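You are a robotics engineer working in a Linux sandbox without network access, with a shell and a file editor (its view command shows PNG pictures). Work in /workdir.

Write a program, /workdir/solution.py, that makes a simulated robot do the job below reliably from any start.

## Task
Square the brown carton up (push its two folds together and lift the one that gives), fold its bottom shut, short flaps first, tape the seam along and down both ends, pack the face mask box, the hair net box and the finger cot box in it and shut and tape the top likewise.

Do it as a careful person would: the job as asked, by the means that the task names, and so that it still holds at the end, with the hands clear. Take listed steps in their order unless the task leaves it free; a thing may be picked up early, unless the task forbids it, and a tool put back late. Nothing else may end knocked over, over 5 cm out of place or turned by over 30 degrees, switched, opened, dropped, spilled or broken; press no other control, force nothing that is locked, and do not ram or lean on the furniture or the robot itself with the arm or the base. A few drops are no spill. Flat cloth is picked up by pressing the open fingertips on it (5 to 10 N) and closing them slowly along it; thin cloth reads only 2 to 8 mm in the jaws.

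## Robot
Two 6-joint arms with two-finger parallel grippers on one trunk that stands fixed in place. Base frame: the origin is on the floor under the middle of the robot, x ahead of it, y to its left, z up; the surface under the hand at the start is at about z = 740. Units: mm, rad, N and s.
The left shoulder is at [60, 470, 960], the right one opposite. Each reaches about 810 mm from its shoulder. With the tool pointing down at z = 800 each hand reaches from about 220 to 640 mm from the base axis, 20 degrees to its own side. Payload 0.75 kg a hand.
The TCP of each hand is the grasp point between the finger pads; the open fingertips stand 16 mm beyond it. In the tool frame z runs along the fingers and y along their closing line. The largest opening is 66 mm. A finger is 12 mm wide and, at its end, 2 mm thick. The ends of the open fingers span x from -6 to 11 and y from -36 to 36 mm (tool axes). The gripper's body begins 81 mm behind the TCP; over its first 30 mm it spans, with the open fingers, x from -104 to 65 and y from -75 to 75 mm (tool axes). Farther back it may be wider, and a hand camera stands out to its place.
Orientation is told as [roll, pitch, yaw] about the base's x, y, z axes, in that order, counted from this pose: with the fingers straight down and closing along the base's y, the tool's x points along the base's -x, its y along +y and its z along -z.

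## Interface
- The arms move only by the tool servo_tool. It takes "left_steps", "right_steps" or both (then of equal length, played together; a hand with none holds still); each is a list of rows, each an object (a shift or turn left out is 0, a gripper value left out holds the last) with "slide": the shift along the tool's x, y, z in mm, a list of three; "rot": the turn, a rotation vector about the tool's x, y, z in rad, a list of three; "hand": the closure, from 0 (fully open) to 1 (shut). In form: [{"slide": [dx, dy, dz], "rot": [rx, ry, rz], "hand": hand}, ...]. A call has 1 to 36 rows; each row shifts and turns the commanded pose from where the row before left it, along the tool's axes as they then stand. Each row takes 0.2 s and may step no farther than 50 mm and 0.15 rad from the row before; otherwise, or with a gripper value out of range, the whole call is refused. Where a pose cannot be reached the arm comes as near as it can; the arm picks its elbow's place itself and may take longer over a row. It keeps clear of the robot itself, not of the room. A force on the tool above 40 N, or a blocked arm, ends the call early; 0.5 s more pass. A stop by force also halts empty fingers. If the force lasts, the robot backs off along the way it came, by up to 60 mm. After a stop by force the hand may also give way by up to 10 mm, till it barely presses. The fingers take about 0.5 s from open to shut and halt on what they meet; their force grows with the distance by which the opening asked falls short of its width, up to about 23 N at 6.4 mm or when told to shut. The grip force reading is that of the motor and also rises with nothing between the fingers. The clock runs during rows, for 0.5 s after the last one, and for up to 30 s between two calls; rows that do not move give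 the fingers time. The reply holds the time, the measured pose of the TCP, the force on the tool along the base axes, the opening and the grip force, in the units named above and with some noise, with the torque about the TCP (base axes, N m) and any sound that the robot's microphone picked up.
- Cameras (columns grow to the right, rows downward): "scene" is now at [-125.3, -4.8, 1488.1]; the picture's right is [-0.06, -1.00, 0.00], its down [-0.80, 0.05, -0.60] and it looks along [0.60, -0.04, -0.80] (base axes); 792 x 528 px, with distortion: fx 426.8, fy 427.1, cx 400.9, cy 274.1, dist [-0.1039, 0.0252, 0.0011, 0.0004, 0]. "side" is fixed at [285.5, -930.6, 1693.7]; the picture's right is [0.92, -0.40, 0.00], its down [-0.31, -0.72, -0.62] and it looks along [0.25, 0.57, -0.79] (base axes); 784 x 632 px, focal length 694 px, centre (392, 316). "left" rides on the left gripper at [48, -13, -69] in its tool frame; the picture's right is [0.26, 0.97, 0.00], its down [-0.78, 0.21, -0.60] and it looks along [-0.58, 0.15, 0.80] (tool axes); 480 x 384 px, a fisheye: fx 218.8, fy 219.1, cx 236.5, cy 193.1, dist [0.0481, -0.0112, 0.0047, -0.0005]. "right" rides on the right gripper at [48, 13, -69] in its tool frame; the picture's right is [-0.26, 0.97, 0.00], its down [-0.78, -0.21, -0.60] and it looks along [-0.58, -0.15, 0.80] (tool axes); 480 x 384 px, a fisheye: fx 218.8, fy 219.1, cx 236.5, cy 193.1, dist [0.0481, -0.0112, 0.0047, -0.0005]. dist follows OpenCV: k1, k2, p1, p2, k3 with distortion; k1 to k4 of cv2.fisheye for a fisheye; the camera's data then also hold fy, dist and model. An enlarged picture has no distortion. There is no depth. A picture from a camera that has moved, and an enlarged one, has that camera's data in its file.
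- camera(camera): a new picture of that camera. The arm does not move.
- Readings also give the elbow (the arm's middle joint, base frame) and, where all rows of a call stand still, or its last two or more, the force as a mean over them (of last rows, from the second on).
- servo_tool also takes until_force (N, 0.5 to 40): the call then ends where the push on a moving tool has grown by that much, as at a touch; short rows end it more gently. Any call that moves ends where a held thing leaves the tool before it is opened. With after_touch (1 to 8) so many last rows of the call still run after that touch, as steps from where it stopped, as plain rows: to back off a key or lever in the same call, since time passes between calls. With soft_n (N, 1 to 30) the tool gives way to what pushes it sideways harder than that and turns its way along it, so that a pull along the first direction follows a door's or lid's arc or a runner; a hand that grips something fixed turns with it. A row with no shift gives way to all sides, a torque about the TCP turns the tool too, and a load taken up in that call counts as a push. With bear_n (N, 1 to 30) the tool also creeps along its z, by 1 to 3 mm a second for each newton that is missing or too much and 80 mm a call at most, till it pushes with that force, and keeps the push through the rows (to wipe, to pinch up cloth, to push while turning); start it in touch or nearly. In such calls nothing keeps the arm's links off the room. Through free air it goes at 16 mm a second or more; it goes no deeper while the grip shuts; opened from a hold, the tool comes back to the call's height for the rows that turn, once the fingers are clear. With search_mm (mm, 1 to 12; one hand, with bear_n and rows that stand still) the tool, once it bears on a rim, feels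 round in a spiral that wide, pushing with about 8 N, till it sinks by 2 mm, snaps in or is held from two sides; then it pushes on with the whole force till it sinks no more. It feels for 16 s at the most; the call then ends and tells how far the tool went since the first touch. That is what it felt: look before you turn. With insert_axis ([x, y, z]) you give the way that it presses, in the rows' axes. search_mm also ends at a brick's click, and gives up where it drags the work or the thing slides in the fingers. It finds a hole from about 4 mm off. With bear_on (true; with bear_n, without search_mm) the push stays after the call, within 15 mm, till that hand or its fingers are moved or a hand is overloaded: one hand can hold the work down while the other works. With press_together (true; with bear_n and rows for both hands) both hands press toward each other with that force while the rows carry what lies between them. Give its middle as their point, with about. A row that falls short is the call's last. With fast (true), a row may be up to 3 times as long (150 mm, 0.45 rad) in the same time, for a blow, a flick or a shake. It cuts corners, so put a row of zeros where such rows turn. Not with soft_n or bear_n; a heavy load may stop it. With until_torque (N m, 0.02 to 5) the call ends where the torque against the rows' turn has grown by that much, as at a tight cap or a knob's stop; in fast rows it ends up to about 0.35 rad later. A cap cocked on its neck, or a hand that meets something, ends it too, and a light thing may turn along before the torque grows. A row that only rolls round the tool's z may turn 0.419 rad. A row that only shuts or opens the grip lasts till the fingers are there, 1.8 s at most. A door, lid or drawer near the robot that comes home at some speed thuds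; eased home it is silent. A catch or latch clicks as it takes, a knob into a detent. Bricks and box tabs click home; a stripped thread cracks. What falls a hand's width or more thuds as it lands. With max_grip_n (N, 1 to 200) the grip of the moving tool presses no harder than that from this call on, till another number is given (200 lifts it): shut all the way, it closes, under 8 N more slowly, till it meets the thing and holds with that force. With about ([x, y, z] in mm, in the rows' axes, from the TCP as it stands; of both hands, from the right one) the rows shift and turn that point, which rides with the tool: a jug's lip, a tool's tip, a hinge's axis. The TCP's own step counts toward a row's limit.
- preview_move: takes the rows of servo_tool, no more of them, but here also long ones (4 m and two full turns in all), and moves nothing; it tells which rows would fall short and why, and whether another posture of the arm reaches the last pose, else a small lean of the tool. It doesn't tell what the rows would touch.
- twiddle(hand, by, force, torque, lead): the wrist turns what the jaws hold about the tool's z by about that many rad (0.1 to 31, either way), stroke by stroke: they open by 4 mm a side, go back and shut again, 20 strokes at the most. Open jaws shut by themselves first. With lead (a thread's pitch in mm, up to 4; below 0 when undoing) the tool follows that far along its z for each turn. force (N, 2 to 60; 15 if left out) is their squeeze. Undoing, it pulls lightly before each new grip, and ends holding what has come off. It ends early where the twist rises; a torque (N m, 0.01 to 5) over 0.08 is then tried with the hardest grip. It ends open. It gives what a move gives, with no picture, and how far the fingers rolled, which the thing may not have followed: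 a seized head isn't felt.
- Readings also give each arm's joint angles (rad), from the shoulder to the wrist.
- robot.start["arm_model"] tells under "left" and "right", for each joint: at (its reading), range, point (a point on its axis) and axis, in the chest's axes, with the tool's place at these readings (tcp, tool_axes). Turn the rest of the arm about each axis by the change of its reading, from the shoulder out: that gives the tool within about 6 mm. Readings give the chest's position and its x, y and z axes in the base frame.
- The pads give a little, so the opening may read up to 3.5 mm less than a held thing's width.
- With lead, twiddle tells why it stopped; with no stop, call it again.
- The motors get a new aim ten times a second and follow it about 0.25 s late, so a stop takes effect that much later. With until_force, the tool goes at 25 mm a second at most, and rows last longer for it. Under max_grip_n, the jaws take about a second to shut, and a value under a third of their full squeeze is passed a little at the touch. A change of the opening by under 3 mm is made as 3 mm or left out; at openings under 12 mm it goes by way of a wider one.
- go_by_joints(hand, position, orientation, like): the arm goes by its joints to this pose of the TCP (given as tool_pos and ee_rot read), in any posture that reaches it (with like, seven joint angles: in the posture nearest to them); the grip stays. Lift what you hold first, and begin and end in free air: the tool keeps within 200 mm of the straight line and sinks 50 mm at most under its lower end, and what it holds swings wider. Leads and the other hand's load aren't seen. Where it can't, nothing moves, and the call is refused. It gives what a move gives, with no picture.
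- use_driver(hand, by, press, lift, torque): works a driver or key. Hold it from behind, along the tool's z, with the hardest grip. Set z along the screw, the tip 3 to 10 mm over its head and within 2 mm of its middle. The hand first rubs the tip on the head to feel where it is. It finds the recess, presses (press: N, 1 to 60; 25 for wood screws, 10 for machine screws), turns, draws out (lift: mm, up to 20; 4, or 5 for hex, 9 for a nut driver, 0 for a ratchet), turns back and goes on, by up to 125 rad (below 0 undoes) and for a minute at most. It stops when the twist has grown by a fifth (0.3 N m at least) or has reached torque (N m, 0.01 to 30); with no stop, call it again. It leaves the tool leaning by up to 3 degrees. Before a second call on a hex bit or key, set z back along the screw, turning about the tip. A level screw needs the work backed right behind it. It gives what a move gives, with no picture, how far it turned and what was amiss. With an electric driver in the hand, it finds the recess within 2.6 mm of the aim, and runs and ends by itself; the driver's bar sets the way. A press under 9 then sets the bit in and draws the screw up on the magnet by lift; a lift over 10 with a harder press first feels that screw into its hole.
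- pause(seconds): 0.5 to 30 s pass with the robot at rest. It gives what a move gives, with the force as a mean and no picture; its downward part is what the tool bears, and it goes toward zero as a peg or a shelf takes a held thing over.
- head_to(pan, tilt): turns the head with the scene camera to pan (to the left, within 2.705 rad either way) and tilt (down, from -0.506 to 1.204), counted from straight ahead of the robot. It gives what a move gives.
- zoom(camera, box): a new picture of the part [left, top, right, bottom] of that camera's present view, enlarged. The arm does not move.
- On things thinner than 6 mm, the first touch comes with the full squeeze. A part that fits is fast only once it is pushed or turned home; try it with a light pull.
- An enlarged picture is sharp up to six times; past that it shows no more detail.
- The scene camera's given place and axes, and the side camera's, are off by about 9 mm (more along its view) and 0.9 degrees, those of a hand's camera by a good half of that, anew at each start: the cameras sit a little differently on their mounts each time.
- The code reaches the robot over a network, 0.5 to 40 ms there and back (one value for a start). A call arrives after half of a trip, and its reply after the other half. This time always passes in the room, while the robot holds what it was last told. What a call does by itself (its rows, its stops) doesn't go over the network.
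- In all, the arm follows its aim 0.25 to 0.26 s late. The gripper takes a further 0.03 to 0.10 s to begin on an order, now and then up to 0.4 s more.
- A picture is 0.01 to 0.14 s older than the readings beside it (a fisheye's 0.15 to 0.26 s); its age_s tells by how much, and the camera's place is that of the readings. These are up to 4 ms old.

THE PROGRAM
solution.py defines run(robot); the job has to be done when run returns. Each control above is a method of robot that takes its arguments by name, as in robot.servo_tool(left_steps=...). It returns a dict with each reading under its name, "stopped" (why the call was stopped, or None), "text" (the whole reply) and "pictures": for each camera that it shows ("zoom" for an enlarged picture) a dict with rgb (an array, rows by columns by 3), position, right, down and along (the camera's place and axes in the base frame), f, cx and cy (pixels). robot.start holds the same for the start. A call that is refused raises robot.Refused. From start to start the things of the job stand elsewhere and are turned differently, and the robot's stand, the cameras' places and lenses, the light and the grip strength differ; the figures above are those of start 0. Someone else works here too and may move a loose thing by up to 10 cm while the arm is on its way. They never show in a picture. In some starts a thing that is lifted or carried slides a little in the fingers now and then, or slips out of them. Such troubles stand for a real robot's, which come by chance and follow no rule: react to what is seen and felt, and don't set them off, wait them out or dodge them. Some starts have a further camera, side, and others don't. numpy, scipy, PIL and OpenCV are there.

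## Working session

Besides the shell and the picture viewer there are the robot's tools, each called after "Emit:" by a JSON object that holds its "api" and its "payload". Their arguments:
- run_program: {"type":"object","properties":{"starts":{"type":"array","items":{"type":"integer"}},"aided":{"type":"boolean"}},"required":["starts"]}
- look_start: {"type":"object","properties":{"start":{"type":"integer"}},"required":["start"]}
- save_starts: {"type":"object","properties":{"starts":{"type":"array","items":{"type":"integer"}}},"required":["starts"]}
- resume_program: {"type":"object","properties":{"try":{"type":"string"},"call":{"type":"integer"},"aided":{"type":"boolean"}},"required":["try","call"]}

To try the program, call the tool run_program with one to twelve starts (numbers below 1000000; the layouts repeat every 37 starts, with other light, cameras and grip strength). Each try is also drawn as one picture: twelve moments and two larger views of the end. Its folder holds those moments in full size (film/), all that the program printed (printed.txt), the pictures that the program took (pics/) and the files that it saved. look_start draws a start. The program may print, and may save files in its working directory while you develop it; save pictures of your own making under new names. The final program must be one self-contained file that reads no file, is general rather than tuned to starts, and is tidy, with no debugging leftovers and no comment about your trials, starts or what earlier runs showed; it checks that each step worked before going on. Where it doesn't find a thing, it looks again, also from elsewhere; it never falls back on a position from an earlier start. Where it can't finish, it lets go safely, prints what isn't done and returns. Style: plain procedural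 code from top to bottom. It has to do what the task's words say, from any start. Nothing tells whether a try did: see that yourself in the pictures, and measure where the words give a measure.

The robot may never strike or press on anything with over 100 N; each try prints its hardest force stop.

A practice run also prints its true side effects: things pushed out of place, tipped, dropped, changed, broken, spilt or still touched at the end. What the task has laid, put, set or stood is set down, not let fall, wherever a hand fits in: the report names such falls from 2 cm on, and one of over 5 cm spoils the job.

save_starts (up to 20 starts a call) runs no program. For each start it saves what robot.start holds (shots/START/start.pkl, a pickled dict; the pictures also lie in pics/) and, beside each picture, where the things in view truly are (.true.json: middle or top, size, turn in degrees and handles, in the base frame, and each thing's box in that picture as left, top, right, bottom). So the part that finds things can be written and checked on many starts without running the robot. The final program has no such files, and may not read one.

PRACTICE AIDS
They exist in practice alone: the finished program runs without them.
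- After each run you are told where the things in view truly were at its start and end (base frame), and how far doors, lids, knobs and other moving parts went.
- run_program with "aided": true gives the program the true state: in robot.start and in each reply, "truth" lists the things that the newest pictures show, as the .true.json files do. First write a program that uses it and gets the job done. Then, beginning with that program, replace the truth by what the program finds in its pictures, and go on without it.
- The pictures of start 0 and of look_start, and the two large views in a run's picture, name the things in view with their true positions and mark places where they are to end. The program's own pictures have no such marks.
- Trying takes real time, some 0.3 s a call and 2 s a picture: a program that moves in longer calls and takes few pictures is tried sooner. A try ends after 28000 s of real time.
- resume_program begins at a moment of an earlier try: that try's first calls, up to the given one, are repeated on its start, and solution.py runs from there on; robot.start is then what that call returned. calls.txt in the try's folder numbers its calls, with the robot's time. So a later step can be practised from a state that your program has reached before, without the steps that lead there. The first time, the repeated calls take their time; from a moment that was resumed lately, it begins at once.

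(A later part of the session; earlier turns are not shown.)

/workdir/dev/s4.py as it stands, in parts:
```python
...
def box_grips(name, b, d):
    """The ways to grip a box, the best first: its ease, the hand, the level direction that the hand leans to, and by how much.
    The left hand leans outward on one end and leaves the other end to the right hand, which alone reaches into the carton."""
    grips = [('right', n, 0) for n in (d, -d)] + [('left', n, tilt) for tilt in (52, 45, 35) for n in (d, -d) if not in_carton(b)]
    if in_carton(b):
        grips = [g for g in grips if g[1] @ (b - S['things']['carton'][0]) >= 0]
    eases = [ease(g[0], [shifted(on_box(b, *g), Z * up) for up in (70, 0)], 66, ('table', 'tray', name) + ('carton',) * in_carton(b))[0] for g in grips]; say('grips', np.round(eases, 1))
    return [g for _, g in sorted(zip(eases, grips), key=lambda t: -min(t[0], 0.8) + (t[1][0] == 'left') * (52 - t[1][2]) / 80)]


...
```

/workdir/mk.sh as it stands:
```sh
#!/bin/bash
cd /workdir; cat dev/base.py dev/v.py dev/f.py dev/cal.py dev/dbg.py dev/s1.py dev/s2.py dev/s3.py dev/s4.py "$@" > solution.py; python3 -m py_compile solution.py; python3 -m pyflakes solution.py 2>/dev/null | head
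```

```bash
cd /workdir; cat dev/v.py dev/f.py
```

```text
# ---------------------------------------------------------------- pictures

TINTS = {'card': (51, 32, 0.135), 'tape': (58, 11, 0.47), 'red': (0, 22, 0.45),
         'face mask': (224, 20, 0.33), 'hair net': (291, 30, 0.3), 'finger cot': (81, 11, 0.42)}
CORNERS = vec(*[(i, j, k) for i in (-1, 1) for j in (-1, 1) for k in (-1, 1)])


def corners(block):
    return block[0] + CORNERS * block[2] @ block[1]


def project(pic, P):
    """Pixels of base-frame points in a picture."""
    d = (P - pic['position']) @ np.array([pic['right'], pic['down'], pic['along']]).T
    xy, k = d[..., :2] / np.maximum(d[..., 2:], 5), pic.get('dist')
    if pic.get('model') == 'fisheye':
        r = np.linalg.norm(d[..., :2], axis=-1, keepdims=True) + 1e-9
        t = np.arctan2(r, d[..., 2:])
        xy = d[..., :2] / r * t * np.polyval([*k[::-1], 1], t * t)
    elif k is not None:
        xy = xy * np.polyval([k[1], k[0], 1], (xy * xy).sum(-1, keepdims=True))
    return xy * (pic['f'], pic.get('fy', pic['f'])) + (pic['cx'], pic['cy'])


def pixels(rows, columns):
    return np.dstack(np.meshgrid(np.arange(columns), np.arange(rows)))


def rays(pic, uv):
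    """Directions of the pixels of an undistorted picture."""
    return (uv - vec(pic['cx'], pic['cy'])) / pic['f'] @ np.array([pic['right'], pic['down']]) + pic['along']


def on_level(pic, uv, z):
    d = rays(pic, uv)
    return pic['position'] + d * (z - pic['position'][2]) / d[..., 2:]


def moved(pic, x):
    """A camera shifted by x[:3] and turned by x[3:] degrees."""
    R = rotm(np.radians(x[3:]))
    return dict(pic, position=pic['position'] + x[:3], **{k: R @ pic[k] for k in ('right', 'down', 'along')})


def sampled(pic, image, P):
    """An image's values at the points P, of shape (rows, columns, 3); zero outside it."""
    return cv2.remap(image, project(pic, P).astype(np.float32), None, cv2.INTER_LINEAR)


def table_grid(xs, ys, z=TABLE):
    return np.dstack([*np.meshgrid(xs, ys, indexing='ij'), np.full((len(xs), len(ys)), z)])


def table_colour(pic):
    """The colour of the table, which is the palest wide thing in view."""
    rgb = sampled(pic, pic['rgb'], table_grid(np.arange(340, 680, 8), np.arange(-750, 150, 8))).reshape(-1, 3)
    rgb = rgb[rgb[:, 2] > 25]
    return np.median(rgb[rgb[:, 2] >= np.percentile(rgb[:, 2], 80)], axis=0)


def developed(pic, white, spheres):
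    """Adds hue, chroma and lightness against the table, and where the robot doesn't block the view."""
    rgb = cv2.GaussianBlur(pic['rgb'].astype(np.float32), (0, 0), 1.0) / np.float32(white) + 0.05
    u, v = np.log(rgb[..., 0] / rgb[..., 1]), np.log(rgb[..., 1] / rgb[..., 2])
    pic = dict(pic, smooth=cv2.GaussianBlur(np.float32(pic['rgb']), (0, 0), 0.6), hue=np.degrees(np.arctan2(v, u)), chroma=np.hypot(u, v), light=rgb.max(2))
    ahead = on_level(pic, pixels(*u.shape), 865)[..., 0] - 25 * (pic['position'][0] > 0)
    arms = np.uint8(ahead < 180)
    for ball in spheres:
        d = ball[:3] - pic['position']
        if d @ pic['along'] > ball[3]:
            cv2.circle(arms, np.int32(project(pic, ball[:3])), int(pic['f'] * ball[3] * np.linalg.norm(d) / (d @ pic['along']) ** 2), 1, -1)
    grey = np.uint8((pic['light'] < 0.6) & (tinted(pic, 'card') < 0.3) & (pic['chroma'] < 0.3))
    hidden = (arms & cv2.morphologyEx(grey, cv2.MORPH_OPEN, np.ones((5, 5))) > 0) | (pic['rgb'].max(2) == 0)
    pic['clear'] = 1 - cv2.dilate(np.float32(hidden | (ahead < 140)), np.ones((7, 7)))
    return pic


def tinted(pic, *names):
    """How surely each pixel has one of the named colours."""
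    found = 0
    for hue, spread, chroma in (TINTS[name] for name in names):
        near = np.abs((pic['hue'] - hue + 180) % 360 - 180) < spread
        found = np.maximum(found, near * np.clip((pic['chroma'] / chroma - 0.65) / 0.7, 0, 1))
    return np.float32(found)


def face_table():
    """Turns the head to the table and notes the scene camera's data and the table's colour in it."""
    take(S['robot'].head_to(pan=-0.17, tilt=0.9))
    pic = take(S['robot'].camera(camera='scene'))['pictures']['scene']
    S['white']['scene'], S['head'] = table_colour(pic), dict(pic, rgb=pic['rgb'].shape[1::-1])


def look(points):
    """An enlarged picture of the scene camera round the points."""
    u = project(S['head'], points)
    box = np.clip([u.min(0) - 8, u.max(0) + 8], [(0, 0), (60, 60)], [np.subtract(S['head']['rgb'], 60), S['head']['rgb']])
    pic = take(S['robot'].zoom(camera='scene', box=box.ravel().astype(int).tolist()))['pictures']['zoom']
    spheres = np.vstack([balls(h, joints(h), held=False) for h in HANDS]) + vec(0, 0, 0, 22)
    return developed(moved(pic, S['scene']), S['white']['scene'], spheres)


def hand_view(hand):
    """A hand camera's picture without its distortion, centred a little ahead of the fingertips."""
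    raw = take(S['robot'].camera(camera=hand))['pictures'][hand]
    p, R = read_pose(hand)
    A = frame(R @ vec(-0.3, 0, 0.95), y=-R[:, 0])
    pic = dict(position=vec(*raw['position']), right=A[:, 0], down=A[:, 1], along=A[:, 2], f=250.0, cx=352.0, cy=192.0)
    pic['rgb'] = sampled(raw, raw['rgb'], pic['position'] + rays(pic, pixels(448, 704)))
    fingers = np.vstack([np.linspace((2, s * (width(hand) / 2 + 1), 13, 9), (-2, s * (width(hand) / 2 + 15), -40, 22), 12) for s in (-1, 1)])
    fingers[:, :3] = p + fingers[:, :3] @ R.T
    if hand not in S['white']:
        S['white'][hand] = table_colour(raw)
    other = HANDS[hand == 'left']
    return developed(pic, S['white'][hand], np.vstack([fingers, balls(other, joints(other), held=False) + vec(0, 0, 0, 10)]))


def hand_camera_error(hand, q, pic, mount, bias):
    """The shift and turn of a hand's camera, at the joint readings q, that come from its mount and the joints' offsets."""
    (p0, R0), (p, R) = tool_at(hand, q), tool_at(hand, q + bias)
    return p + R @ (R0.T @ (pic['position'] - p0) + mount[:3]) - pic['position'], R @ rotm(np.radians(mount[3:])) @ R0.T


def hand_look(hand):
    pic = hand_view(hand)
    shift, R = hand_camera_error(hand, joints(hand) - S['bias'][hand], pic, S['mount'][hand], S['bias'][hand])
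    return moved(pic, np.r_[shift, np.degrees(rotv(R))])


# ---------------------------------------------------------------- fitting shapes to pictures

def rim(shapes, covers):
    """Points on the outline of convex shapes, each given by its corners' pixels, where no cover hides it.
    Each point is told by two corners and its share of the way between them; the outward normals follow."""
    U, starts = np.vstack(shapes + covers), np.cumsum([0] + [len(u) for u in shapes + covers])
    hulls = [k + cv2.convexHull(np.float32(u), returnPoints=False).ravel() for k, u in zip(starts, shapes + covers)]
    normals = [(U[np.roll(h, -1)] - U[h]) @ vec((0, -1), (1, 0)) for h in hulls]
    rows = [(i, j, (k + 0.5) / count, *unit(n)) for h, normal in zip(hulls[:len(shapes)], normals) for i, j, n in zip(h, np.roll(h, -1), normal)
            for count in [min(80, int(np.linalg.norm(n) / 6 + 0.6))] for k in range(count)]
    i, j, t, n = (part.squeeze() for part in np.hsplit(np.array(rows + [(0, 0, 0, 0, 0)] * 2), [1, 2, 3]))
    i, j, t = i.astype(int), j.astype(int), t[:, None]
    keep = n.any(1)
    for k, (h, normal) in enumerate(zip(hulls, normals)):
        for out in (0.2, 4) if k < len(shapes) else (-5, 5):
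            keep &= ((U[i] + (U[j] - U[i]) * t + n * out) @ normal.T > (U[h] * normal).sum(1)).any(1)
    return i[keep], j[keep], t[keep], n[keep]


def edges(pic, seen, u, n, reach):
    """How far from each pixel u along its normal the seen patch ends (nan if it doesn't), and whether the view is clear there."""
    def along(image, steps):
        return cv2.remap(image, np.float32(u[:, None] + n[:, None] * steps[..., None]), None, cv2.INTER_LINEAR)

    w = 3 + reach // 6
    s = np.arange(-reach - w, reach + w + 1)
    total, hidden = np.cumsum(along(seen, s), 1), np.cumsum(1 - along(pic['clear'], s), 1)
    clear = hidden[:, 2 * w:] - hidden[:, :-2 * w] < 0.5
    step = (2 * total[:, w:-w] - total[:, :-2 * w] - total[:, 2 * w:]) / w * clear
    best = (step * (1 - 0.4 * np.abs(s[w:-w]) / reach)).argmax(1)
    fine = (best - reach + 0.5)[:, None] + np.arange(-4.5, 5.6, 0.5)
    rgb = along(pic['smooth'], fine)
    rise = np.maximum(np.diff((rgb * (rgb[:, -1:] - rgb[:, :1])).sum(2)), 1e-4)[:, 4:-4] ** 3
    off = (rise * (fine[:, 4:-5] + 0.25)).sum(1) / rise.sum(1)
    return np.where(step[np.arange(len(u)), best] > 0.4, off, np.nan), clear[:, reach]


def fit(pic, seen, draw, x0, spread, reaches=(24, 12, 6, 3), covers=lambda x: []):
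    """Changes x till the shapes draw(x) have the outline of what is seen; spread tells how far each number may be off.
    Returns x, the weight matrix of what the picture tells about it, and the share of the outline that disagrees."""
    x, spread = vec(*x0), vec(*spread)
    for reach in np.repeat(reaches, 2):
        i, j, t, n = rim(draw(x), covers(x))
        if len(i) < 12:
            return x, np.zeros((len(x), len(x))), 1.0
        U = np.array([np.vstack(draw(x + d)) for d in np.vstack([x * 0, np.diag(spread / 100)])])
        u = U[:, i] + (U[:, j] - U[:, i]) * t
        off, clear = edges(pic, seen, u[0], n, reach)
        J, found, off, change = ((u[1:] - u[0]) * n).sum(2).T * 100, np.isfinite(off), np.nan_to_num(off), x * 0
        for scale in (reach, reach / 2, reach / 4, reach / 4):
            left = off - J @ change
            trust = found / (1 + (left / scale) ** 2) ** 2 / (4 + reach)
            weight = J.T * trust @ J
            change = np.linalg.solve(weight + np.eye(len(x)), J.T * trust @ off - (x - x0) / spread)
        x += change * spread
    return x, weight / np.outer(spread, spread), 1 - (found & (np.abs(left) < 3.5)).sum() / ((clear | found).sum() + 3)


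def seek(pic, seen, draw, x0, z, yaws):
    """The shift along the table and the turn, of x0's first three numbers, that best lay draw(x) over what is seen."""
    small, tried = cv2.resize((seen - 0.3) * pic['clear'], None, fx=0.2, fy=0.2, interpolation=cv2.INTER_AREA), []
    h, w = small.shape
    for yaw in yaws:
        x, shape = vec(*x0[:2], x0[2] + yaw, *x0[3:]), np.zeros_like(small)
        for u in draw(x):
            cv2.fillConvexPoly(shape, cv2.convexHull(np.int32(u * 1.6 - 3)), 1, shift=3)
        _, best, _, at = cv2.minMaxLoc(cv2.matchTemplate(np.pad(small, ((h // 2,), (w // 2,))), shape, cv2.TM_CCORR))
        x[:2] = on_level(pic, project(pic, vec(*x[:2], z)) + (at - vec(w // 2, h // 2)) * 5, z)[:2]
        tried.append((best * (1 - abs(yaw) / 4000), x))
    return max(tried, key=lambda t: t[0])[1]


def drawn(pic, solids):
    return [project(pic, P) for P in solids]

# ---------------------------------------------------------------- finding things

WHOLE_TABLE = vec(*[(x, y, z) for x in (170, 720) for y in (-800, 420) for z in (TABLE, TABLE + 60)])
BOXES = {'face mask': vec(115, 52, 42), 'hair net': vec(105, 50, 38), 'finger cot': vec(90, 46, 34)}


def level(d):
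    return np.column_stack([d, np.cross(Z, d), Z])


def carton_solids(c, e, across, shear, upper, lower):
    """Walls and flaps round a middle. The flaps' angles go left, right, front, back; the upper ones lie toward e x across."""
    up, d, solids = np.cross(e, across), e * cos(shear) + across * sin(shear), []
    walls = ((-d, -e * 120, 85, 47), (d, e * 120, 85, 47), (e, -d * 85, 120, 51), (-e, d * 85, 120, 51))
    for (along, mid, length, half), *folds in zip(walls, upper, lower):
        out = np.cross(along, up)
        mid = c + mid + out * 1.75
        solids.append(corners(slab(mid, [along, up, out], (length, half, 1.75))))
        for end, deg in zip((up, -up), folds):
            flap = end * cos(deg) - out * sin(deg)
            solids.append(corners(slab(mid + end * half + flap * 43, [along, flap, end * sin(deg) + out * cos(deg)], (length - 3, 43, 1.75))))
    return solids


def lying_solids(x, y, yaw, shear=2, creased=0):
    return carton_solids(vec(x, y, TABLE + 3.5 + 85 * sin(shear)), heading(yaw), Z, shear, (creased, 0, 0, 0), (0, 0, 0, 0))


def standing_solids(z, x, y, yaw, shear, *upper):
    """The carton with its middle at the height z, standing on its flaps or on its shut bottom."""
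    return carton_solids(vec(x, y, z), heading(yaw), heading(yaw + 90), shear, upper, [90 * (z == UPRIGHT)] * 4)


def gun_solids(hub, axes):
    roll = vec(*[(55 * cos(d), 55 * sin(d), w) for d in range(0, 360, 15) for w in (-24, 25)])
    handle = vec(*[(u, -27 + v * i, w * j) for u in (-187, -57) for v, w in ((12, 12), (8, 16)) for i in (-1, 1) for j in (-1, 1)])
    return [hub + P @ axes.T for P in (roll, handle)]


def gun_covers(hub, axes):
    """The run of tape from the roll to the roller, and the side plate; they hide parts of the roll."""
    strand = vec(*[(u, v, w) for u, v in ((44, 32), (97, -60), (105, -30)) for w in (-24, 25)])
    plate = vec(*[(u, v, w) for u, v in ((-69, 12), (36, 12), (115, -58), (104, -69), (-69, -44)) for w in (-29, -26)])
    return [hub + P @ axes.T for P in (strand, plate)]


def box_block(name, x, y, yaw, foot=4, pitch=0, roll=0):
    half, axes = size_of(name) / 2, level(heading(yaw)) @ turn(Y, pitch) @ turn(X, roll)
    return slab((x, y, TABLE + foot + half[2]), axes.T, half)


def tray_block(x, y, yaw):
    return upright((x, y, TABLE + 5.5), heading(yaw), (85, 145, 5.5))


def card_in(pic):
    return np.maximum(tinted(pic, 'card') - tinted(pic, 'tape'), 0)


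def gun_in(pic):
    return cv2.morphologyEx(tinted(pic, 'red', 'tape'), cv2.MORPH_CLOSE, np.ones((7, 7)))


def tray_in(pic):
    return np.maximum(np.float32(pic['light'] < 0.55), tinted(pic, *BOXES))


def box_in(pic, name):
    """The hull of the largest patch of a box's colour, bridging its white labels."""
    near = on_level(pic, pixels(*pic['hue'].shape), TABLE + 40)[..., 0] < 740
    colour = cv2.morphologyEx(np.uint8((tinted(pic, name) > 0.4) & near), cv2.MORPH_OPEN, np.ones((2, 2)))
    gap = max(3, int(0.4 * math.sqrt(colour.sum())))
    count, patch = cv2.connectedComponents(cv2.dilate(colour, np.ones((gap, gap))))
    mask = np.zeros(colour.shape, np.float32)
    if count > 1:
        cv2.fillConvexPoly(mask, cv2.convexHull(cv2.findNonZero(colour * (patch == np.bincount(patch[colour > 0]).argmax()))), 1)
    return mask


def around(solids, mm):
    return np.vstack([P + vec(i, j, 0) * mm for P in solids for i in (-1, 1) for j in (-1, 1)])


def viewpoints(hand, c, count):
    """Joint angles, as unlike each other as can be, from which a hand's camera looks at a point of the table."""
    other = HANDS[hand == 'left']
    rng, there, found = np.random.default_rng(len(S['place'])), balls(other, S['q'][other]), [S['q'][hand]]
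    for _ in range(4000):
        camera = c + unit(rng.normal(0, 1, 3) + Z * 1.3 + homeward(hand, c) * 0.4) * rng.uniform(330, 480)
        R = frame(c - camera, y=rng.normal(0, 1, 3)) @ turn(Y, 12)
        q = arm_joints(hand, camera - R @ vec(48, 0, -69), R)
        if margin(q) > 0.15 and q[2] < 2.3 and q[4] > 0.3 and abs(q[3]) < 1.5 and abs(q[5]) < 2.2 and camera[2] > TABLE + 240 and camera[0] > 200:
            if clearance(balls(hand, q), there) > 60:
                found.append(q)
    found, chosen = np.array(found), [S['q'][hand]]
    for _ in range(count):
        chosen.append(found[np.linalg.norm((found[:, None] - chosen) * vec(2, 2, 2, 1.5, 2, 0.7), axis=2).min(1).argmax()])
    way = [chosen.pop(0)]
    while chosen:
        way.append(chosen.pop(int(np.argmin([np.abs(q - way[-1]).max() for q in chosen]))))
    return way[1:]


def locate(name, solids, seen_in, spread=(), rest=(), covers=lambda x: [], free=HANDS, hand=None, most=0.35):
    """Fits solids(x), where x begins with a place and a turn on the table, to a picture of a thing. It looks where the thing last was,
    then over the whole table with the free hands out of the way, then with their cameras."""
    known = name in S['place']
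    x0 = np.r_[S['place'].get(name, (420, -150, 0)), rest]
    for eye in [hand] * known + ['wide'] + list(free):
        if eye == 'wide':
            park(*free)
            hand, known, pic = None, False, look(WHOLE_TABLE)
        elif eye and not known:
            travel(eye, viewpoints(eye, vec(*x0[:2], TABLE), 1)[0], rest=3)
        if eye != 'wide':
            pic = hand_look(eye) if eye else look(around(solids(x0), 110))
        x = x0
        for yaws in [range(-24, 25, 8)] if known else [range(-180, 180, 20), range(-180, 180, 10)]:
            x = seek(pic, seen_in(pic), lambda x: drawn(pic, solids(x)), x, np.mean(solids(x0)[0][:, 2]), yaws)
        if eye not in HANDS:
            pic = look(around(solids(x), 25))
        x, weight, bad = fit(pic, seen_in(pic), lambda x: drawn(pic, solids(x)), x, (20, 20, 6, *spread), covers=lambda x: drawn(pic, covers(x)))
        doubt = np.sqrt(np.diag(np.linalg.inv(weight + np.diag(vec(20, 20, 6, *spread) ** -2)))); seen_note(name, eye, pic, solids(x), seen_in, x, bad, doubt)
        if bad < most and doubt[:2].max() < 4:
            S['place'][name], S['picture'] = x[:3], pic
            return x
    raise Failed('the %s cannot be seen' % name)


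def find_flat(**options):
    """The middle and the long direction of the flat carton; its short upper wall lies at the near end of that direction."""
    new = 'carton' not in S['place']
    x = locate('carton', lambda x: lying_solids(*x), card_in, **options)
    c, e = vec(*x[:2], TABLE), heading(x[2])
    if new:
        across = np.outer(np.r_[60:130:4, -130:-60:4], np.cross(Z, e))[:, None]
        slots = [sampled(S['picture'], S['picture']['light'], c + Z * 12 + across + np.outer(np.arange(-14, 15) + s, e)) for s in (-35, 35)]
        dips = [np.mean(np.median(slot, 1) - slot.min(1)) for slot in slots]
        if dips[1] > dips[0]:
            S['place']['carton'] = x + Z * 180
            return find_flat(**options)
    S['things']['carton'] = upright(c, e, (207, 137, 14))
    return c, e


def find_tube():
    """The middle and the long direction of the lying tube, and the angle of its short walls to the table."""
    x = locate('carton', lambda x: lying_solids(*x), card_in, (8, 12), (85, 42))
    c, e = vec(*x[:2], TABLE + 3.5 + 85 * sin(x[3])), heading(x[2])
    S['things']['carton'] = upright(c, e, (125 + 85 * abs(cos(x[3])), 137, 90))
    return c, e, x[3]


def find_standing(z, flaps, **options):
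    """The middle and the long direction of the standing carton, the angle between its walls, and how far its flaps are folded."""
    x = locate('carton', lambda x: standing_solids(z, *x), card_in, (5, 8, 8, 4, 4), (88, *flaps), most=0.5, **options)
    return vec(*x[:2], z), heading(x[2]), x[3], x[4:]


def lying_gun(place):
    return vec(*place[:2], TABLE + 29), level(heading(place[2]))


def gun_blocks(place):
    hub, u, v = lying_gun(place)[0], heading(place[2]), heading(place[2] + 90)
    return {'gun': upright(hub, u, (52, 52, 27)), 'gun handle': upright(hub - u * 120 - v * 27, u, (67, 12, 17)),
            'gun nose': upright(hub + u * 85 - v * 42, u, (32, 27, 27))}


def find_gun(**options):
    """The hub of the lying gun and the direction from its handle to its nose."""
    x = locate('tape gun', lambda x: gun_solids(*lying_gun(x)), gun_in, covers=lambda x: gun_covers(*lying_gun(x))[:1], most=0.6, **options)
    S['things'].update(gun_blocks(x))
    return lying_gun(x)[0], heading(x[2])


def find_box(name, **options):
    """The middle and the long direction of a box; one that has fallen may lie higher and tilted."""
    spread = (12, 8, 8) if name in S['fallen'] else (1, 0.5, 0.5)
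    x = locate(name + ' box', lambda x: [corners(box_block(name, *x))], lambda pic: box_in(pic, name), spread, (4, 0, 0), most=0.5, **options)
    S['things'][name] = box_block(name, *x)
    return S['things'][name][0], heading(x[2])


def find_things():
    """Notes where the gun, the boxes and their tray are."""
    find_gun()
    boxes = [find_box(name) for name in BOXES]
    x = np.r_[np.mean([b[0] for b in boxes], 0)[:2], azimuth(boxes[1][1])]
    pic = look(around([corners(tray_block(*x))], 50))
    fitted, _, bad = fit(pic, tray_in(pic), lambda x: drawn(pic, [corners(tray_block(*x))]), x, (25, 25, 8), (48, 24, 12, 6)); seen_note('tray', None, pic, [corners(tray_block(*fitted))], tray_in, fitted, bad, fitted - x)
    S['things']['tray'] = tray_block(*(fitted if bad < 0.5 else x))
    S['things'].pop('clutter', None)


def hovering(find, hover, hand=None, free=HANDS):
    """Finds a thing and brings the hands over it, again if it has been moved meanwhile. A named hand's camera has the last word."""
    at = find(free=free)
    for _ in range(5):
        hover(*at)
        before, stood, at = at, np.hstack(list(S['q'].values())), find(free=free, hand=hand)
        if np.linalg.norm(at[0] - before[0]) + 100 * np.linalg.norm(at[1] - before[1]) < (20 if hand else 7):
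            if np.any(stood != np.hstack(list(S['q'].values()))):
                hover(*before)
            return at if hand else before
    raise Failed('a thing does not stay where it is')
```

```bash
cd /workdir; cat dev/dbg.py; cat tools/all.sh; ls tools
```

```text
import pickle, os, warnings
warnings.simplefilter('ignore')
LOG = []
np.set_printoptions(suppress=True, linewidth=200)
CAL = {11: {'left': ([-2.5, 3.5, 3.8, -.6, .4, 0], [-.76, .08, -.77, 1.17, 2.25, 2.62]), 'right': ([.3, .1, -8, -.1, .2, -.1], [-.15, -.21, .19, .71, -.04, -4.69])},
       36: {'left': ([5, -.9, -1.4, -.1, -.5, .1], [.33, .66, -.87, -.75, .37, -.86]), 'right': ([2.5, 4.1, -8.2, 0, -.4, 0], [.53, -.33, .62, -.02, -1.82, 2.93])},
       33: {'left': ([.4, 1.7, -4.4, .1, -.7, -.1], [-1.18, -.37, -.09, 3.51, .57, -.05]), 'right': ([-3, 5.2, 3.2, .6, -.2, .1], [2.34, -.94, 1.34, -5.34, -2.64, 1.6])}}


def use_cal(n):
    for h in HANDS:
        S['mount'][h], S['bias'][h] = vec(*CAL[n][h][0]), np.radians(CAL[n][h][1])
        resync(h)


def log_reply(r):
    S['n'] = S.get('n', 0) + 1
    LOG.append(({k: v for k, v in r.items() if k != 'pictures'}, None, pickle.dumps({k: v for k, v in S.items() if k not in ('robot', 'last', 'pics', 'truth', 'picture', 'known')})))
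    if 'truth' in r:
        S['truth'] = r['truth']
        S.setdefault('known', {}).update({t['name']: t for t in r['truth']})
    for x in r.get('text', '').split('\n'):
        if 'out of reach' in x:
            say('REACH', S['n'], x[:5], x[x.find('(row'):][:70])
    if r.get('stopped'):
        say('STOP', S['n'], r['stopped'])
    for k in r:
        if 'heard' in k or 'short' in k:
            say('[%s]' % (r[k] if k == 'heard' else k))


def snap(cam, box=None):
    r = take(S['robot'].camera(camera=cam) if box is None else S['robot'].zoom(camera=cam, box=[int(v) for v in box]))
    return r['pictures'][cam if box is None else 'zoom']


def truth(name=None):
    t = {x['name'].replace('brown carton ', ''): x for x in S.get('truth') or S['robot'].start.get('truth', [])}
    return t if name is None else t.get(name)


def angles():
    t = truth()
    return ' '.join('%s=%.0f' % (''.join(w[0] for w in n.split()[:2]), x['now']) for n, x in sorted(t.items()) if 'now' in x)


def st(tag, hands=HANDS):
    out = '%d %s' % (S.get('n', 0), tag)
    for h in hands:
        p, R = pose(h)
        out += ' | %s p%s e%s r%.1f F%s w%.0f' % (h[0], np.round(p).astype(int), np.round(p - aim(h)[0]).astype(int), np.degrees(np.linalg.norm(rotv(R @ aim(h)[1].T))), np.round(force(h)).astype(int), width(h))
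    say(' '.join(out.split()).replace('[ ', '['))


def save_log():
    pickle.dump(LOG, open('log.pkl', 'wb')); open('notes.txt', 'w').write('\n'.join(SAID) + '\n')


def view(c, half=170, cam='side'):
    if 'cam_' + cam not in S:
        S['cam_' + cam] = {k: v for k, v in (S['robot'].start.get('pictures', {}).get(cam) or snap(cam)).items() if k != 'rgb'}
    u = project(S['cam_' + cam], c)
    return snap(cam, [max(0, u[0] - half), max(0, u[1] - half * 0.8), min(784, u[0] + half), min(632 if cam == 'side' else 528, u[1] + half * 0.8)])


def restore(robot):
    import base64
    S.update(pickle.loads(base64.b64decode(STATE)))
    S['robot'], S['last'] = robot, robot.start
    if 'left_tool_pos' not in robot.start:
        S['last'] = pickle.loads(base64.b64decode(LAST))


def run(robot):
    try:
        test(robot)
    except Failed as why:
        print('FAILED', S.get('n'), why); say('FAILED', why)
    finally:
        save_log()



def true_carton():
    """Centre, axes (left to right, front to back, top to bottom), shear, flap angles from the truth."""
    t = truth()
    shear = next(t[n]['now'] if n != 'back wall' else 180 - t[n]['now'] for n in ('left wall', 'right wall', 'back wall') if n in t)
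    d = vec(math.cos(math.radians(shear)), math.sin(math.radians(shear)), 0)
    A, B = [], []
    for name, along, mid, half in (('front', X, -d * 85, 51), ('right', d, X * 120, 47), ('back', -X, d * 85, 51), ('left', -d, -X * 120, 47)):
        mid = mid + np.cross(along, Z) * 1.75
        if name + ' wall' in t:
            A.append(mid); B.append(t[name + ' wall']['centre'])
        for end, s in (('top', -1), ('bottom', 1)):
            if '%s %s flap' % (name, end) in t:
                A.append(mid + Z * s * half); B.append(t['%s %s flap' % (name, end)]['pivot'])
    A, B = np.array(A), np.array(B, float)
    R = Rotation.align_vectors(B - B.mean(0), A - A.mean(0))[0].as_matrix()
    return B.mean(0) - R @ A.mean(0), R, shear


def cs():
    c, R, shear = true_carton()
    t = truth()
    f = lambda end: '/'.join('%.0f' % t['%s %s flap' % (n, end)]['now'] if '%s %s flap' % (n, end) in t else '-' for n in ('left', 'right', 'front', 'back'))
    return 'c%s yaw%.0f e_z%.2f b%s sh%.0f B%s T%s' % (c.round().astype(int), math.degrees(math.atan2(R[1, 0], R[0, 0])), R[2, 0], R[:, 2].round(2), shear, f('bottom'), f('top'))


def short():
    s = cs()
    return s[:s.index('e_z')] + s[s.index('sh'):]


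def stand():
    """Centre and level axes of the standing carton, e towards the right and a away from the robot."""
    c, C, th = true_carton()
    e = unit(C[:, 0] * vec(1, 1, 0))
    e = e if e[1] < 0 else -e
    return c, e, np.cross(Z, e)


def note(tag, hands=()):
    try:
        s = short()
    except Exception:
        s = ''
    st(tag + ' ' + s, hands)



SAID = []


def say(*a):
    SAID.append(' '.join(' '.join(str(x) for x in a).split()).replace('[ ', '['))


def overlay(pic, shapes, seen=None, covers=[]):
    im = pic['rgb'][:, :, ::-1].copy(); m = pic['clear'] < .5; im[m] = im[m] // 4 * 3; im[m, 0] += 40
    if seen is not None:
        im[cv2.Canny(np.uint8(seen > .5) * 255, 50, 150) > 0] = (0, 0, 255)
    i, j, t, n = rim(shapes, covers); U = np.vstack(shapes)
    for u in U[i] + (U[j] - U[i]) * t:
        cv2.circle(im, np.int32(u * 8), 9, (0, 255, 0), -1, cv2.LINE_AA, 3)
    return im


def seen_note(name, eye, pic, solids, seen_in, x, bad, doubt):
    out = ''
    try:
        if name == 'carton':
            out = short()
        elif name.endswith('box'):
            out = 'err%s' % (x[:2] - truth(name)['centre'][:2]).round()
        elif name == 'tape gun':
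            out = 'err%s' % (x[:2] + (level(heading(x[2])) @ vec(-33.5, -10, 0))[:2] - truth('red tape gun')['centre'][:2]).round()
    except Exception:
        pass
    say(S['n'], 'SEEN', name, eye or '', np.round(x).astype(int), 'bad%.2f' % bad, 'd%.1f' % max(doubt[:2]), out)
    cv2.imwrite('ov_%03d_%s.jpg' % (S['n'], name.split()[0]), overlay(pic, drawn(pic, solids), seen_in(pic)))


def cal_note(x, views, sightings, misfit):
    say(S['n'], 'CAL', len(sightings), '/', len(views), 'rms%.2f' % np.sqrt(np.mean(misfit(x)[len(x):] ** 2)), 'scene', x[:6].round(1), 'L', x[12:18].round(1), 'R', x[24:30].round(1))


def plan_note(tag, place, cost, merit):
    say(S['n'], 'PLAN', tag, np.round(place).astype(int), 'cost%.2f' % cost(place), np.round([min(1, m) for m in merit(place)], 1))


def gun_state(g):
    o, M = g
    return 'th%.0f psi%.0f sp%s' % (math.degrees(math.atan2(-M[0, 0], M[2, 0])), math.degrees(math.asin(M[1, 0])), (M.T @ (PIVOT - o)).round().astype(int))


def gnote(c, e, st):
    try:
        (p, R), (o, M) = pose('right'), true_gun()
        B = np.array([e, np.cross(Z, e), Z])
        cc = true_carton()[0]
        say(S['n'], *np.round(st).astype(int), '>', *(B @ (p + R @ (o + M @ ROLLER) - cc - Z * 52.75)).round().astype(int), gun_state((o, M)).split(' sp')[0], 'c', *(B @ (cc - c)).round().astype(int)[:2])
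    except Exception:
        pass


def gun_note(pic, grip, bad, placed):
    out = ''
    try:
        (o, M), (o2, M2) = true_gun(), gun_in_hand(grip)
        out = 'true %s rollerr%s' % (gun_state((o, M)), (M.T @ (o2 + M2 @ ROLLER - o - M @ ROLLER)).round().astype(int))
    except Exception:
        pass
    say(S['n'], 'GUN', grip.round().astype(int), 'bad%.2f' % bad, out)
    cv2.imwrite('ov_%03d_gun.jpg' % S['n'], overlay(pic, drawn(pic, gun_solids(*placed(grip))), gun_in(pic), drawn(pic, gun_covers(*placed(grip)))))


def tape_note(pic, P, unlike):
    say(S['n'], 'TAPE', *(unlike * 100).astype(int)[::max(1, len(unlike) // 15)], 'min', int(unlike.min() * 100))
    im = pic['rgb'][:, :, ::-1].copy()
    for u in project(pic, P[:, [2, 16, 30]]).reshape(-1, 2):
        cv2.circle(im, np.int32(u), 1, (0, 255, 0), -1)
    cv2.imwrite('ov_%03d_tape.jpg' % S['n'], im)


def held_note(name, pic, shapes, x, bad, centre):
    t = truth(name + ' box')
    say(S['n'], 'HELD', name, x.round().astype(int), 'bad%.2f' % bad, 'err%s' % (centre - t['centre']).round() if t else '')
    cv2.imwrite('ov_%03d_held.jpg' % S['n'], overlay(pic, shapes, box_in(pic, name)))


def bnote(tag, name, hand):
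    t = truth(name + ' box')
    out = tag
    if t:
        p, R = pose(hand)
        out += ' b%s in%s' % (vec(*t['centre']).astype(int), (R.T @ (t['centre'] - p)).round().astype(int))
    try:
        out += ' ' + short()[:28]
    except Exception:
        pass
    say(S['n'], ' '.join(out.split()), 'F%s w%.0f' % (force(hand).round().astype(int), width(hand)))


def true_gun():
    t = truth('red tape gun')
    p, R = pose('right')
    d = unit(vec(*t['centre']) - t['handles'][0])
    w = unit(np.cross(d, R[:, 1]))
    u = turn(w, -10.25) @ d
    G = np.column_stack([u, np.cross(w, u), w])
    hub = (vec(*t['centre']) + t['handles'][0]) / 2 + G @ vec(80.5, 18.5, 0)
    return R.T @ (hub - p), R.T @ G
#!/bin/bash
# all.sh SHOW [layouts]: dry run on layouts
export SHOW=$1; shift
L=${@:-$(seq 0 36)}
printf '%s\n' $L | OMP_NUM_THREADS=1 xargs -P2 -I{} sh -c 'python3 /workdir/tools/dry.py {} > /tmp/dry_{}.txt 2>&1'
for n in $L; do echo "#$n $(awk '!s[substr($0,index($0," "))]++' /tmp/dry_$n.txt | cut -c1-${W:-110} | head -${H:-8} | tr '\n' '|')"; done
all.sh
calfit.py
calmod.py
calsight.py
caltest.py
chroma.py
dry.py
dry_more.py
lay.py
log.py
m.py
mont.py
ov.py
pic.py
plot.py
q.py
reh.py
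res.py
rp.py
sh.py
stiff.py
top.py
vt1.py
```

```bash
cd /workdir; python3 - <<'E'
import re
s=open('dev/s4.py').read()
s=s.replace("key=lambda t: -min(t[0], 0.8) + (t[1][0] == 'left') * (52 - t[1][2]) / 80)]","key=lambda t: -min(t[0], 0.5) - (t[1][0] == 'left') * (t[1][2] - 10) / 170)]")
open('dev/s4.py','w').write(s)
E
./mk.sh dev/t1.py; cat tools/dry.py | head -120; nproc
```

```text
"""Kinematic dry run of solution.py: dry.py START | dry.py RUN CALL"""
import sys,pickle,glob,io,contextlib,os,traceback,numpy as np
from scipy.spatial.transform import Rotation
N={'DRY':1}; exec(compile(open('/workdir/solution.py').read(),'solution.py','exec'),N)
os.chdir('/tmp')
class Fake:
    Refused=ValueError
    def __init__(s):
        s.truth=[]
        if len(sys.argv)>2:
            run=glob.glob('/workdir/runs/'+sys.argv[1]+'*')[0]; n=int(run.split('start')[-1])%37
            for l in pickle.load(open(run+'/log.pkl','rb')):
                if 'left_tool_pos' in l[0]: s.start=l[0]
                if l[0].get('truth'): s.truth=l[0]['truth']
                if pickle.loads(l[2])['n']==int(sys.argv[2]): break
            s.pics=pickle.load(open(f'/workdir/shots/{n}/start.pkl','rb'))['pictures']; s.sent=dict(pickle.loads(l[2])['sent'])
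        else:
            s.start=pickle.load(open(f'/workdir/shots/{int(sys.argv[1])%37}/start.pkl','rb')); s.pics=s.start['pictures']; s.sent=None
            import json
            T={}
            for f in glob.glob(f'/workdir/shots/{int(sys.argv[1])%37}/pics/*.true.json'):
                for t in json.load(open(f))['things']: T[t['name']]=t
            s.truth=s.start['truth']=list(T.values())
        s.r={k:v for k,v in s.start.items() if k!='pictures'}; s.n=0; s.t=0; s.warned=set()
        if s.sent is None: s.sent={h:(np.array(s.r[h+'_tool_pos']),Rotation.from_euler('xyz',s.r[h+'_ee_rot']).as_matrix()@N['DOWN']) for h in N['HANDS']}
    def reply(s,**k): s.n+=1; return dict(s.r,stopped=None,truth=s.truth,heard=', '.join(['rip']*9),**k)
    def warn(s,m):
        if (s.n,m[:12]) not in s.warned: s.warned.add((s.n,m[:12])); print('DRY call',N['S'].get('n',0)+1,m,file=sys.stderr)
    def clash(s,h,q):
        S=N['S']; q=q+S['bias'][h]+N['sag'](h,q); p,R=N['tool_at'](h,q); w=s.r[h+'_grip_width']/2
        parts={'finger':[(x,y*(w+t),z) for x,t,z in ((-3,2,16),(8,2,16),(-15,25,-35),(20,25,-35),(-26,10,-55),(30,10,-55)) for y in(-1,1)],
          'rail':[(x,y,z) for x in(-20,20) for y in(-75,0,75) for z in(-81,-106)],'bracket':[(x,y,z) for x in(-70,-112) for y in(-21,21) for z in(-100,-140)],
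          'cam':[(65,y,z) for y in(-28,28) for z in(-75,-97)],'wrist':[(x,y,-200) for x in(-35,35) for y in(-35,35)]}
        for n,P in parts.items():
            P=p+np.array(P,float)@R.T
            if P[:,2].min()<(725 if n=='finger' else 742): s.warn('%s %s table %.0f'%(h[0],n,P[:,2].min()))
            for t in s.truth:
                if t['name'].endswith(' box') and t['centre'][2]<770:
                    d=P-np.array(t['centre']); a=np.radians(t.get('yaw',t.get('turn',0))); u=d[:,0]*np.cos(a)+d[:,1]*np.sin(a); v=-d[:,0]*np.sin(a)+d[:,1]*np.cos(a)
                    if not(n=='finger' and w<20) and ((abs(u)<t['size'][0]/2)&(abs(v)<t['size'][1]/2)&(d[:,2]<t['size'][2]/2)).any(): s.warn('%s %s box'%(h[0],n))
    def servo_tool(s,**k):
        for h in N['HANDS']:
            rows=k.get(h+'_steps',[])
            for row in rows:
                p,R=s.sent[h]; p=p+R@np.array(row.get('slide',[0,0,0])); R=R@N['rotm'](row.get('rot',[0,0,0])); s.sent[h]=(p,R)
                q0=np.delete(s.r[h+'_joint angles'],2); q=N['arm_joints'](h,p,R,q0)
                if q is None: s.warn(h+' reach'); continue
                if (q<N['LIMITS'][:,0]).any() or (q>N['LIMITS'][:,1]).any(): s.warn(h+' limit %s'%q.round(2))
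                if np.abs(q-q0).max()>.45: s.warn(h+' jump %s %s'%(q0.round(2),q.round(2)))
                s.r[h+'_joint angles']=list(np.insert(q,2,0)); s.r[h+'_tool_pos']=list(p); s.r[h+'_ee_rot']=list(Rotation.from_matrix(R@N['DOWN']).as_euler('xyz'))
                if 'hand' in row: s.r[h+'_grip_width']=66*(1-row['hand'])
                s.clash(h,q)
        s.t+=.5+.2*max(len(k.get(h+'_steps',[])) for h in N['HANDS'])
        return s.reply()
    def go_by_joints(s,hand,position,orientation,like):
        s.sent[hand]=(np.array(position),Rotation.from_euler('xyz',orientation).as_matrix()@N['DOWN']); s.r[hand+'_joint angles']=like
        return s.servo_tool(**{hand+'_steps':[{}]})
    def camera(s,camera): return s.reply(pictures={camera:s.pics[camera]})
    def zoom(s,camera,box): return s.reply(pictures={'zoom':s.pics[camera]})
    def pause(s,**k): return s.reply()
    def head_to(s,**k): return s.reply()
f=Fake()
import json
lay=int(sys.argv[1])%37 if len(sys.argv)==2 else int(glob.glob('/workdir/runs/'+sys.argv[1]+'*')[0].split('start')[-1])%37
T={}
for g in glob.glob(f'/workdir/shots/{lay}/pics/*.true.json'):
    for t in json.load(open(g))['things']: T[t['name']]=t
S=N['S']; vec,unit,azimuth,heading=N['vec'],N['unit'],N['azimuth'],N['heading']
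def locate(name,solids,seen_in,spread=(),rest=(),**k):
    if name not in S['place']:
        if name=='carton':
            lw,bw=vec(*T['brown carton left wall']['centre']),vec(*T['brown carton back wall']['centre']); x=(*(lw+unit(bw-lw)*120)[:2],azimuth(bw-lw))
        elif name=='tape gun':
            t=T.get('red tape gun') or {'centre':[373,-550,765],'handles':[[279,-567,769]]}
            if 'red tape gun' not in T and lay in (0,12,25): S['place'][name]=vec(*{0:(459,-488,0),12:(553,-559,25),25:(371,-448,11)}[lay]); return S['place'][name]
            u=heading(azimuth(vec(*t['centre'])-t['handles'][0])-10.3)
            x=(*(vec(*t['handles'][0])+u*127.5+np.cross([0,0,1],u)*27)[:2],azimuth(u))
        else: x=(*T[name]['centre'][:2],T[name]['yaw'])
        S['place'][name]=vec(*x)
    x=np.r_[S['place'][name],rest]; solids(x); return x
def find_things():
    N['find_gun'](); [N['find_box'](n) for n in N['BOXES']]; t=T.get('order tray') or dict(centre=[*T['hair net box']['centre'][:2],745],yaw=T['hair net box']['yaw'],size=[170,290,11])
    S['things']['tray']=N['upright'](t['centre'],heading(t['yaw']),vec(*t['size'])/2); S['things'].pop('clutter',None)
def survey(views): locate('carton',lambda x:0,0,0); N['find_flat']()
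edge={12:330,19:300,33:295,4:280}.get(lay,200)
N.update(locate=locate,find_things=find_things,survey=survey,look=lambda p:None,face_table=lambda:0,map_table=lambda:0,on_table=lambda P:all(p[0]-8>edge for p in P),log_reply=lambda r:S.update(n=S.get('n',0)+1))
if os.path.exists('/workdir/tools/dry_more.py'): exec(open('/workdir/tools/dry_more.py').read())
try:
    out=io.StringIO()
    with contextlib.redirect_stdout(out): N['run'](f)
    [print(l) for l in N['SAID'] if any(k in l for k in os.environ.get('SHOW','FAILED').split(','))]
    print('dry ok',f.n,'calls %.0f s'%f.t)
except Exception: print(''.join(traceback.format_exc().splitlines(True)[-9:])[-900:])
2
```

```bash
cd /workdir; W=100 H=6 tools/all.sh 'FAILED,AGAIN' 2>&1 | grep -v '^#[0-9]* $' | cut -c1-330
```

```text
#0 DRY call 40 left jump [ 0.83  0.85  1.49  1.37  0.29 -0.1 ] [0.84 0.81 1.48 0.91 0.32 0.35]|dry ok 451 calls 863 s|
#1 DRY call 444 right jump [-0.33 -0.2   2.13 -0.83  0.27  0.94] [-0.32 -0.21  2.23 -1.28  0.23  1.41]|dry ok 460 calls 890 s|
#2 dry ok 421 calls 810 s|
#3 dry ok 439 calls 843 s|
#4 dry ok 430 calls 814 s|
#5 DRY call 36 l rail box|dry ok 438 calls 839 s|
#6 dry ok 449 calls 856 s|
#7 dry ok 438 calls 840 s|
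#8 dry ok 433 calls 818 s|
#9 dry ok 435 calls 843 s|
#10 DRY call 48 l rail box|DRY call 49 l rail box|DRY call 50 l rail box|DRY call 52 l rail box|DRY call 415 l rail box|dry ok 455 calls 870 s|
#11 dry ok 432 calls 827 s|
#12 DRY call 221 r bracket table 742|DRY call 412 l rail box|dry ok 453 calls 857 s|
#13 dry ok 438 calls 850 s|
#14 dry ok 424 calls 811 s|
#15 dry ok 420 calls 806 s|
#16 dry ok 445 calls 853 s|
#17 dry ok 429 calls 831 s|
#18 DRY call 258 l finger box|DRY call 259 l finger box|DRY call 425 right jump [-0.08 -0.01  1.91  0.67  0.26 -0.76] [-0.09 -0.02  2.02  1.13  0.19 -1.23]|dry ok 440 calls 848 s|
#19 DRY call 8 l finger table 723|DRY call 9 l finger table 721|DRY call 10 l finger table 721|dry ok 447 calls 844 s|
#20 dry ok 438 calls 844 s|
#21 DRY call 296 l finger box|DRY call 296 l cam table 741|DRY call 297 l cam table 741|dry ok 448 calls 862 s|
#22 dry ok 429 calls 831 s|
#23 dry ok 441 calls 841 s|
#24 dry ok 440 calls 840 s|
#25 dry ok 469 calls 917 s|
#26 DRY call 22 left jump [0.95 0.89 1.38 1.13 0.23 0.22] [0.96 0.86 1.36 0.67 0.3  0.68]|dry ok 432 calls 823 s|
#27 dry ok 446 calls 867 s|
#28 dry ok 422 calls 805 s|
#29 dry ok 433 calls 831 s|
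#30 dry ok 427 calls 820 s|
#31 DRY call 8 l finger table 725|DRY call 9 l finger table 723|DRY call 10 l finger table 723|dry ok 444 calls 840 s|
#32 DRY call 435 right jump [-0.34 -0.19  2.12  0.8   0.26 -0.9 ] [-0.35 -0.2   2.22  1.27  0.21 -1.39]|dry ok 451 calls 860 s|
#33 dry ok 441 calls 831 s|
#34 DRY call 38 l rail box|dry ok 438 calls 836 s|
#35 dry ok 439 calls 854 s|
#36 DRY call 248 l finger box|DRY call 249 l finger box|DRY call 277 l finger box|dry ok 430 calls 823 s|
```

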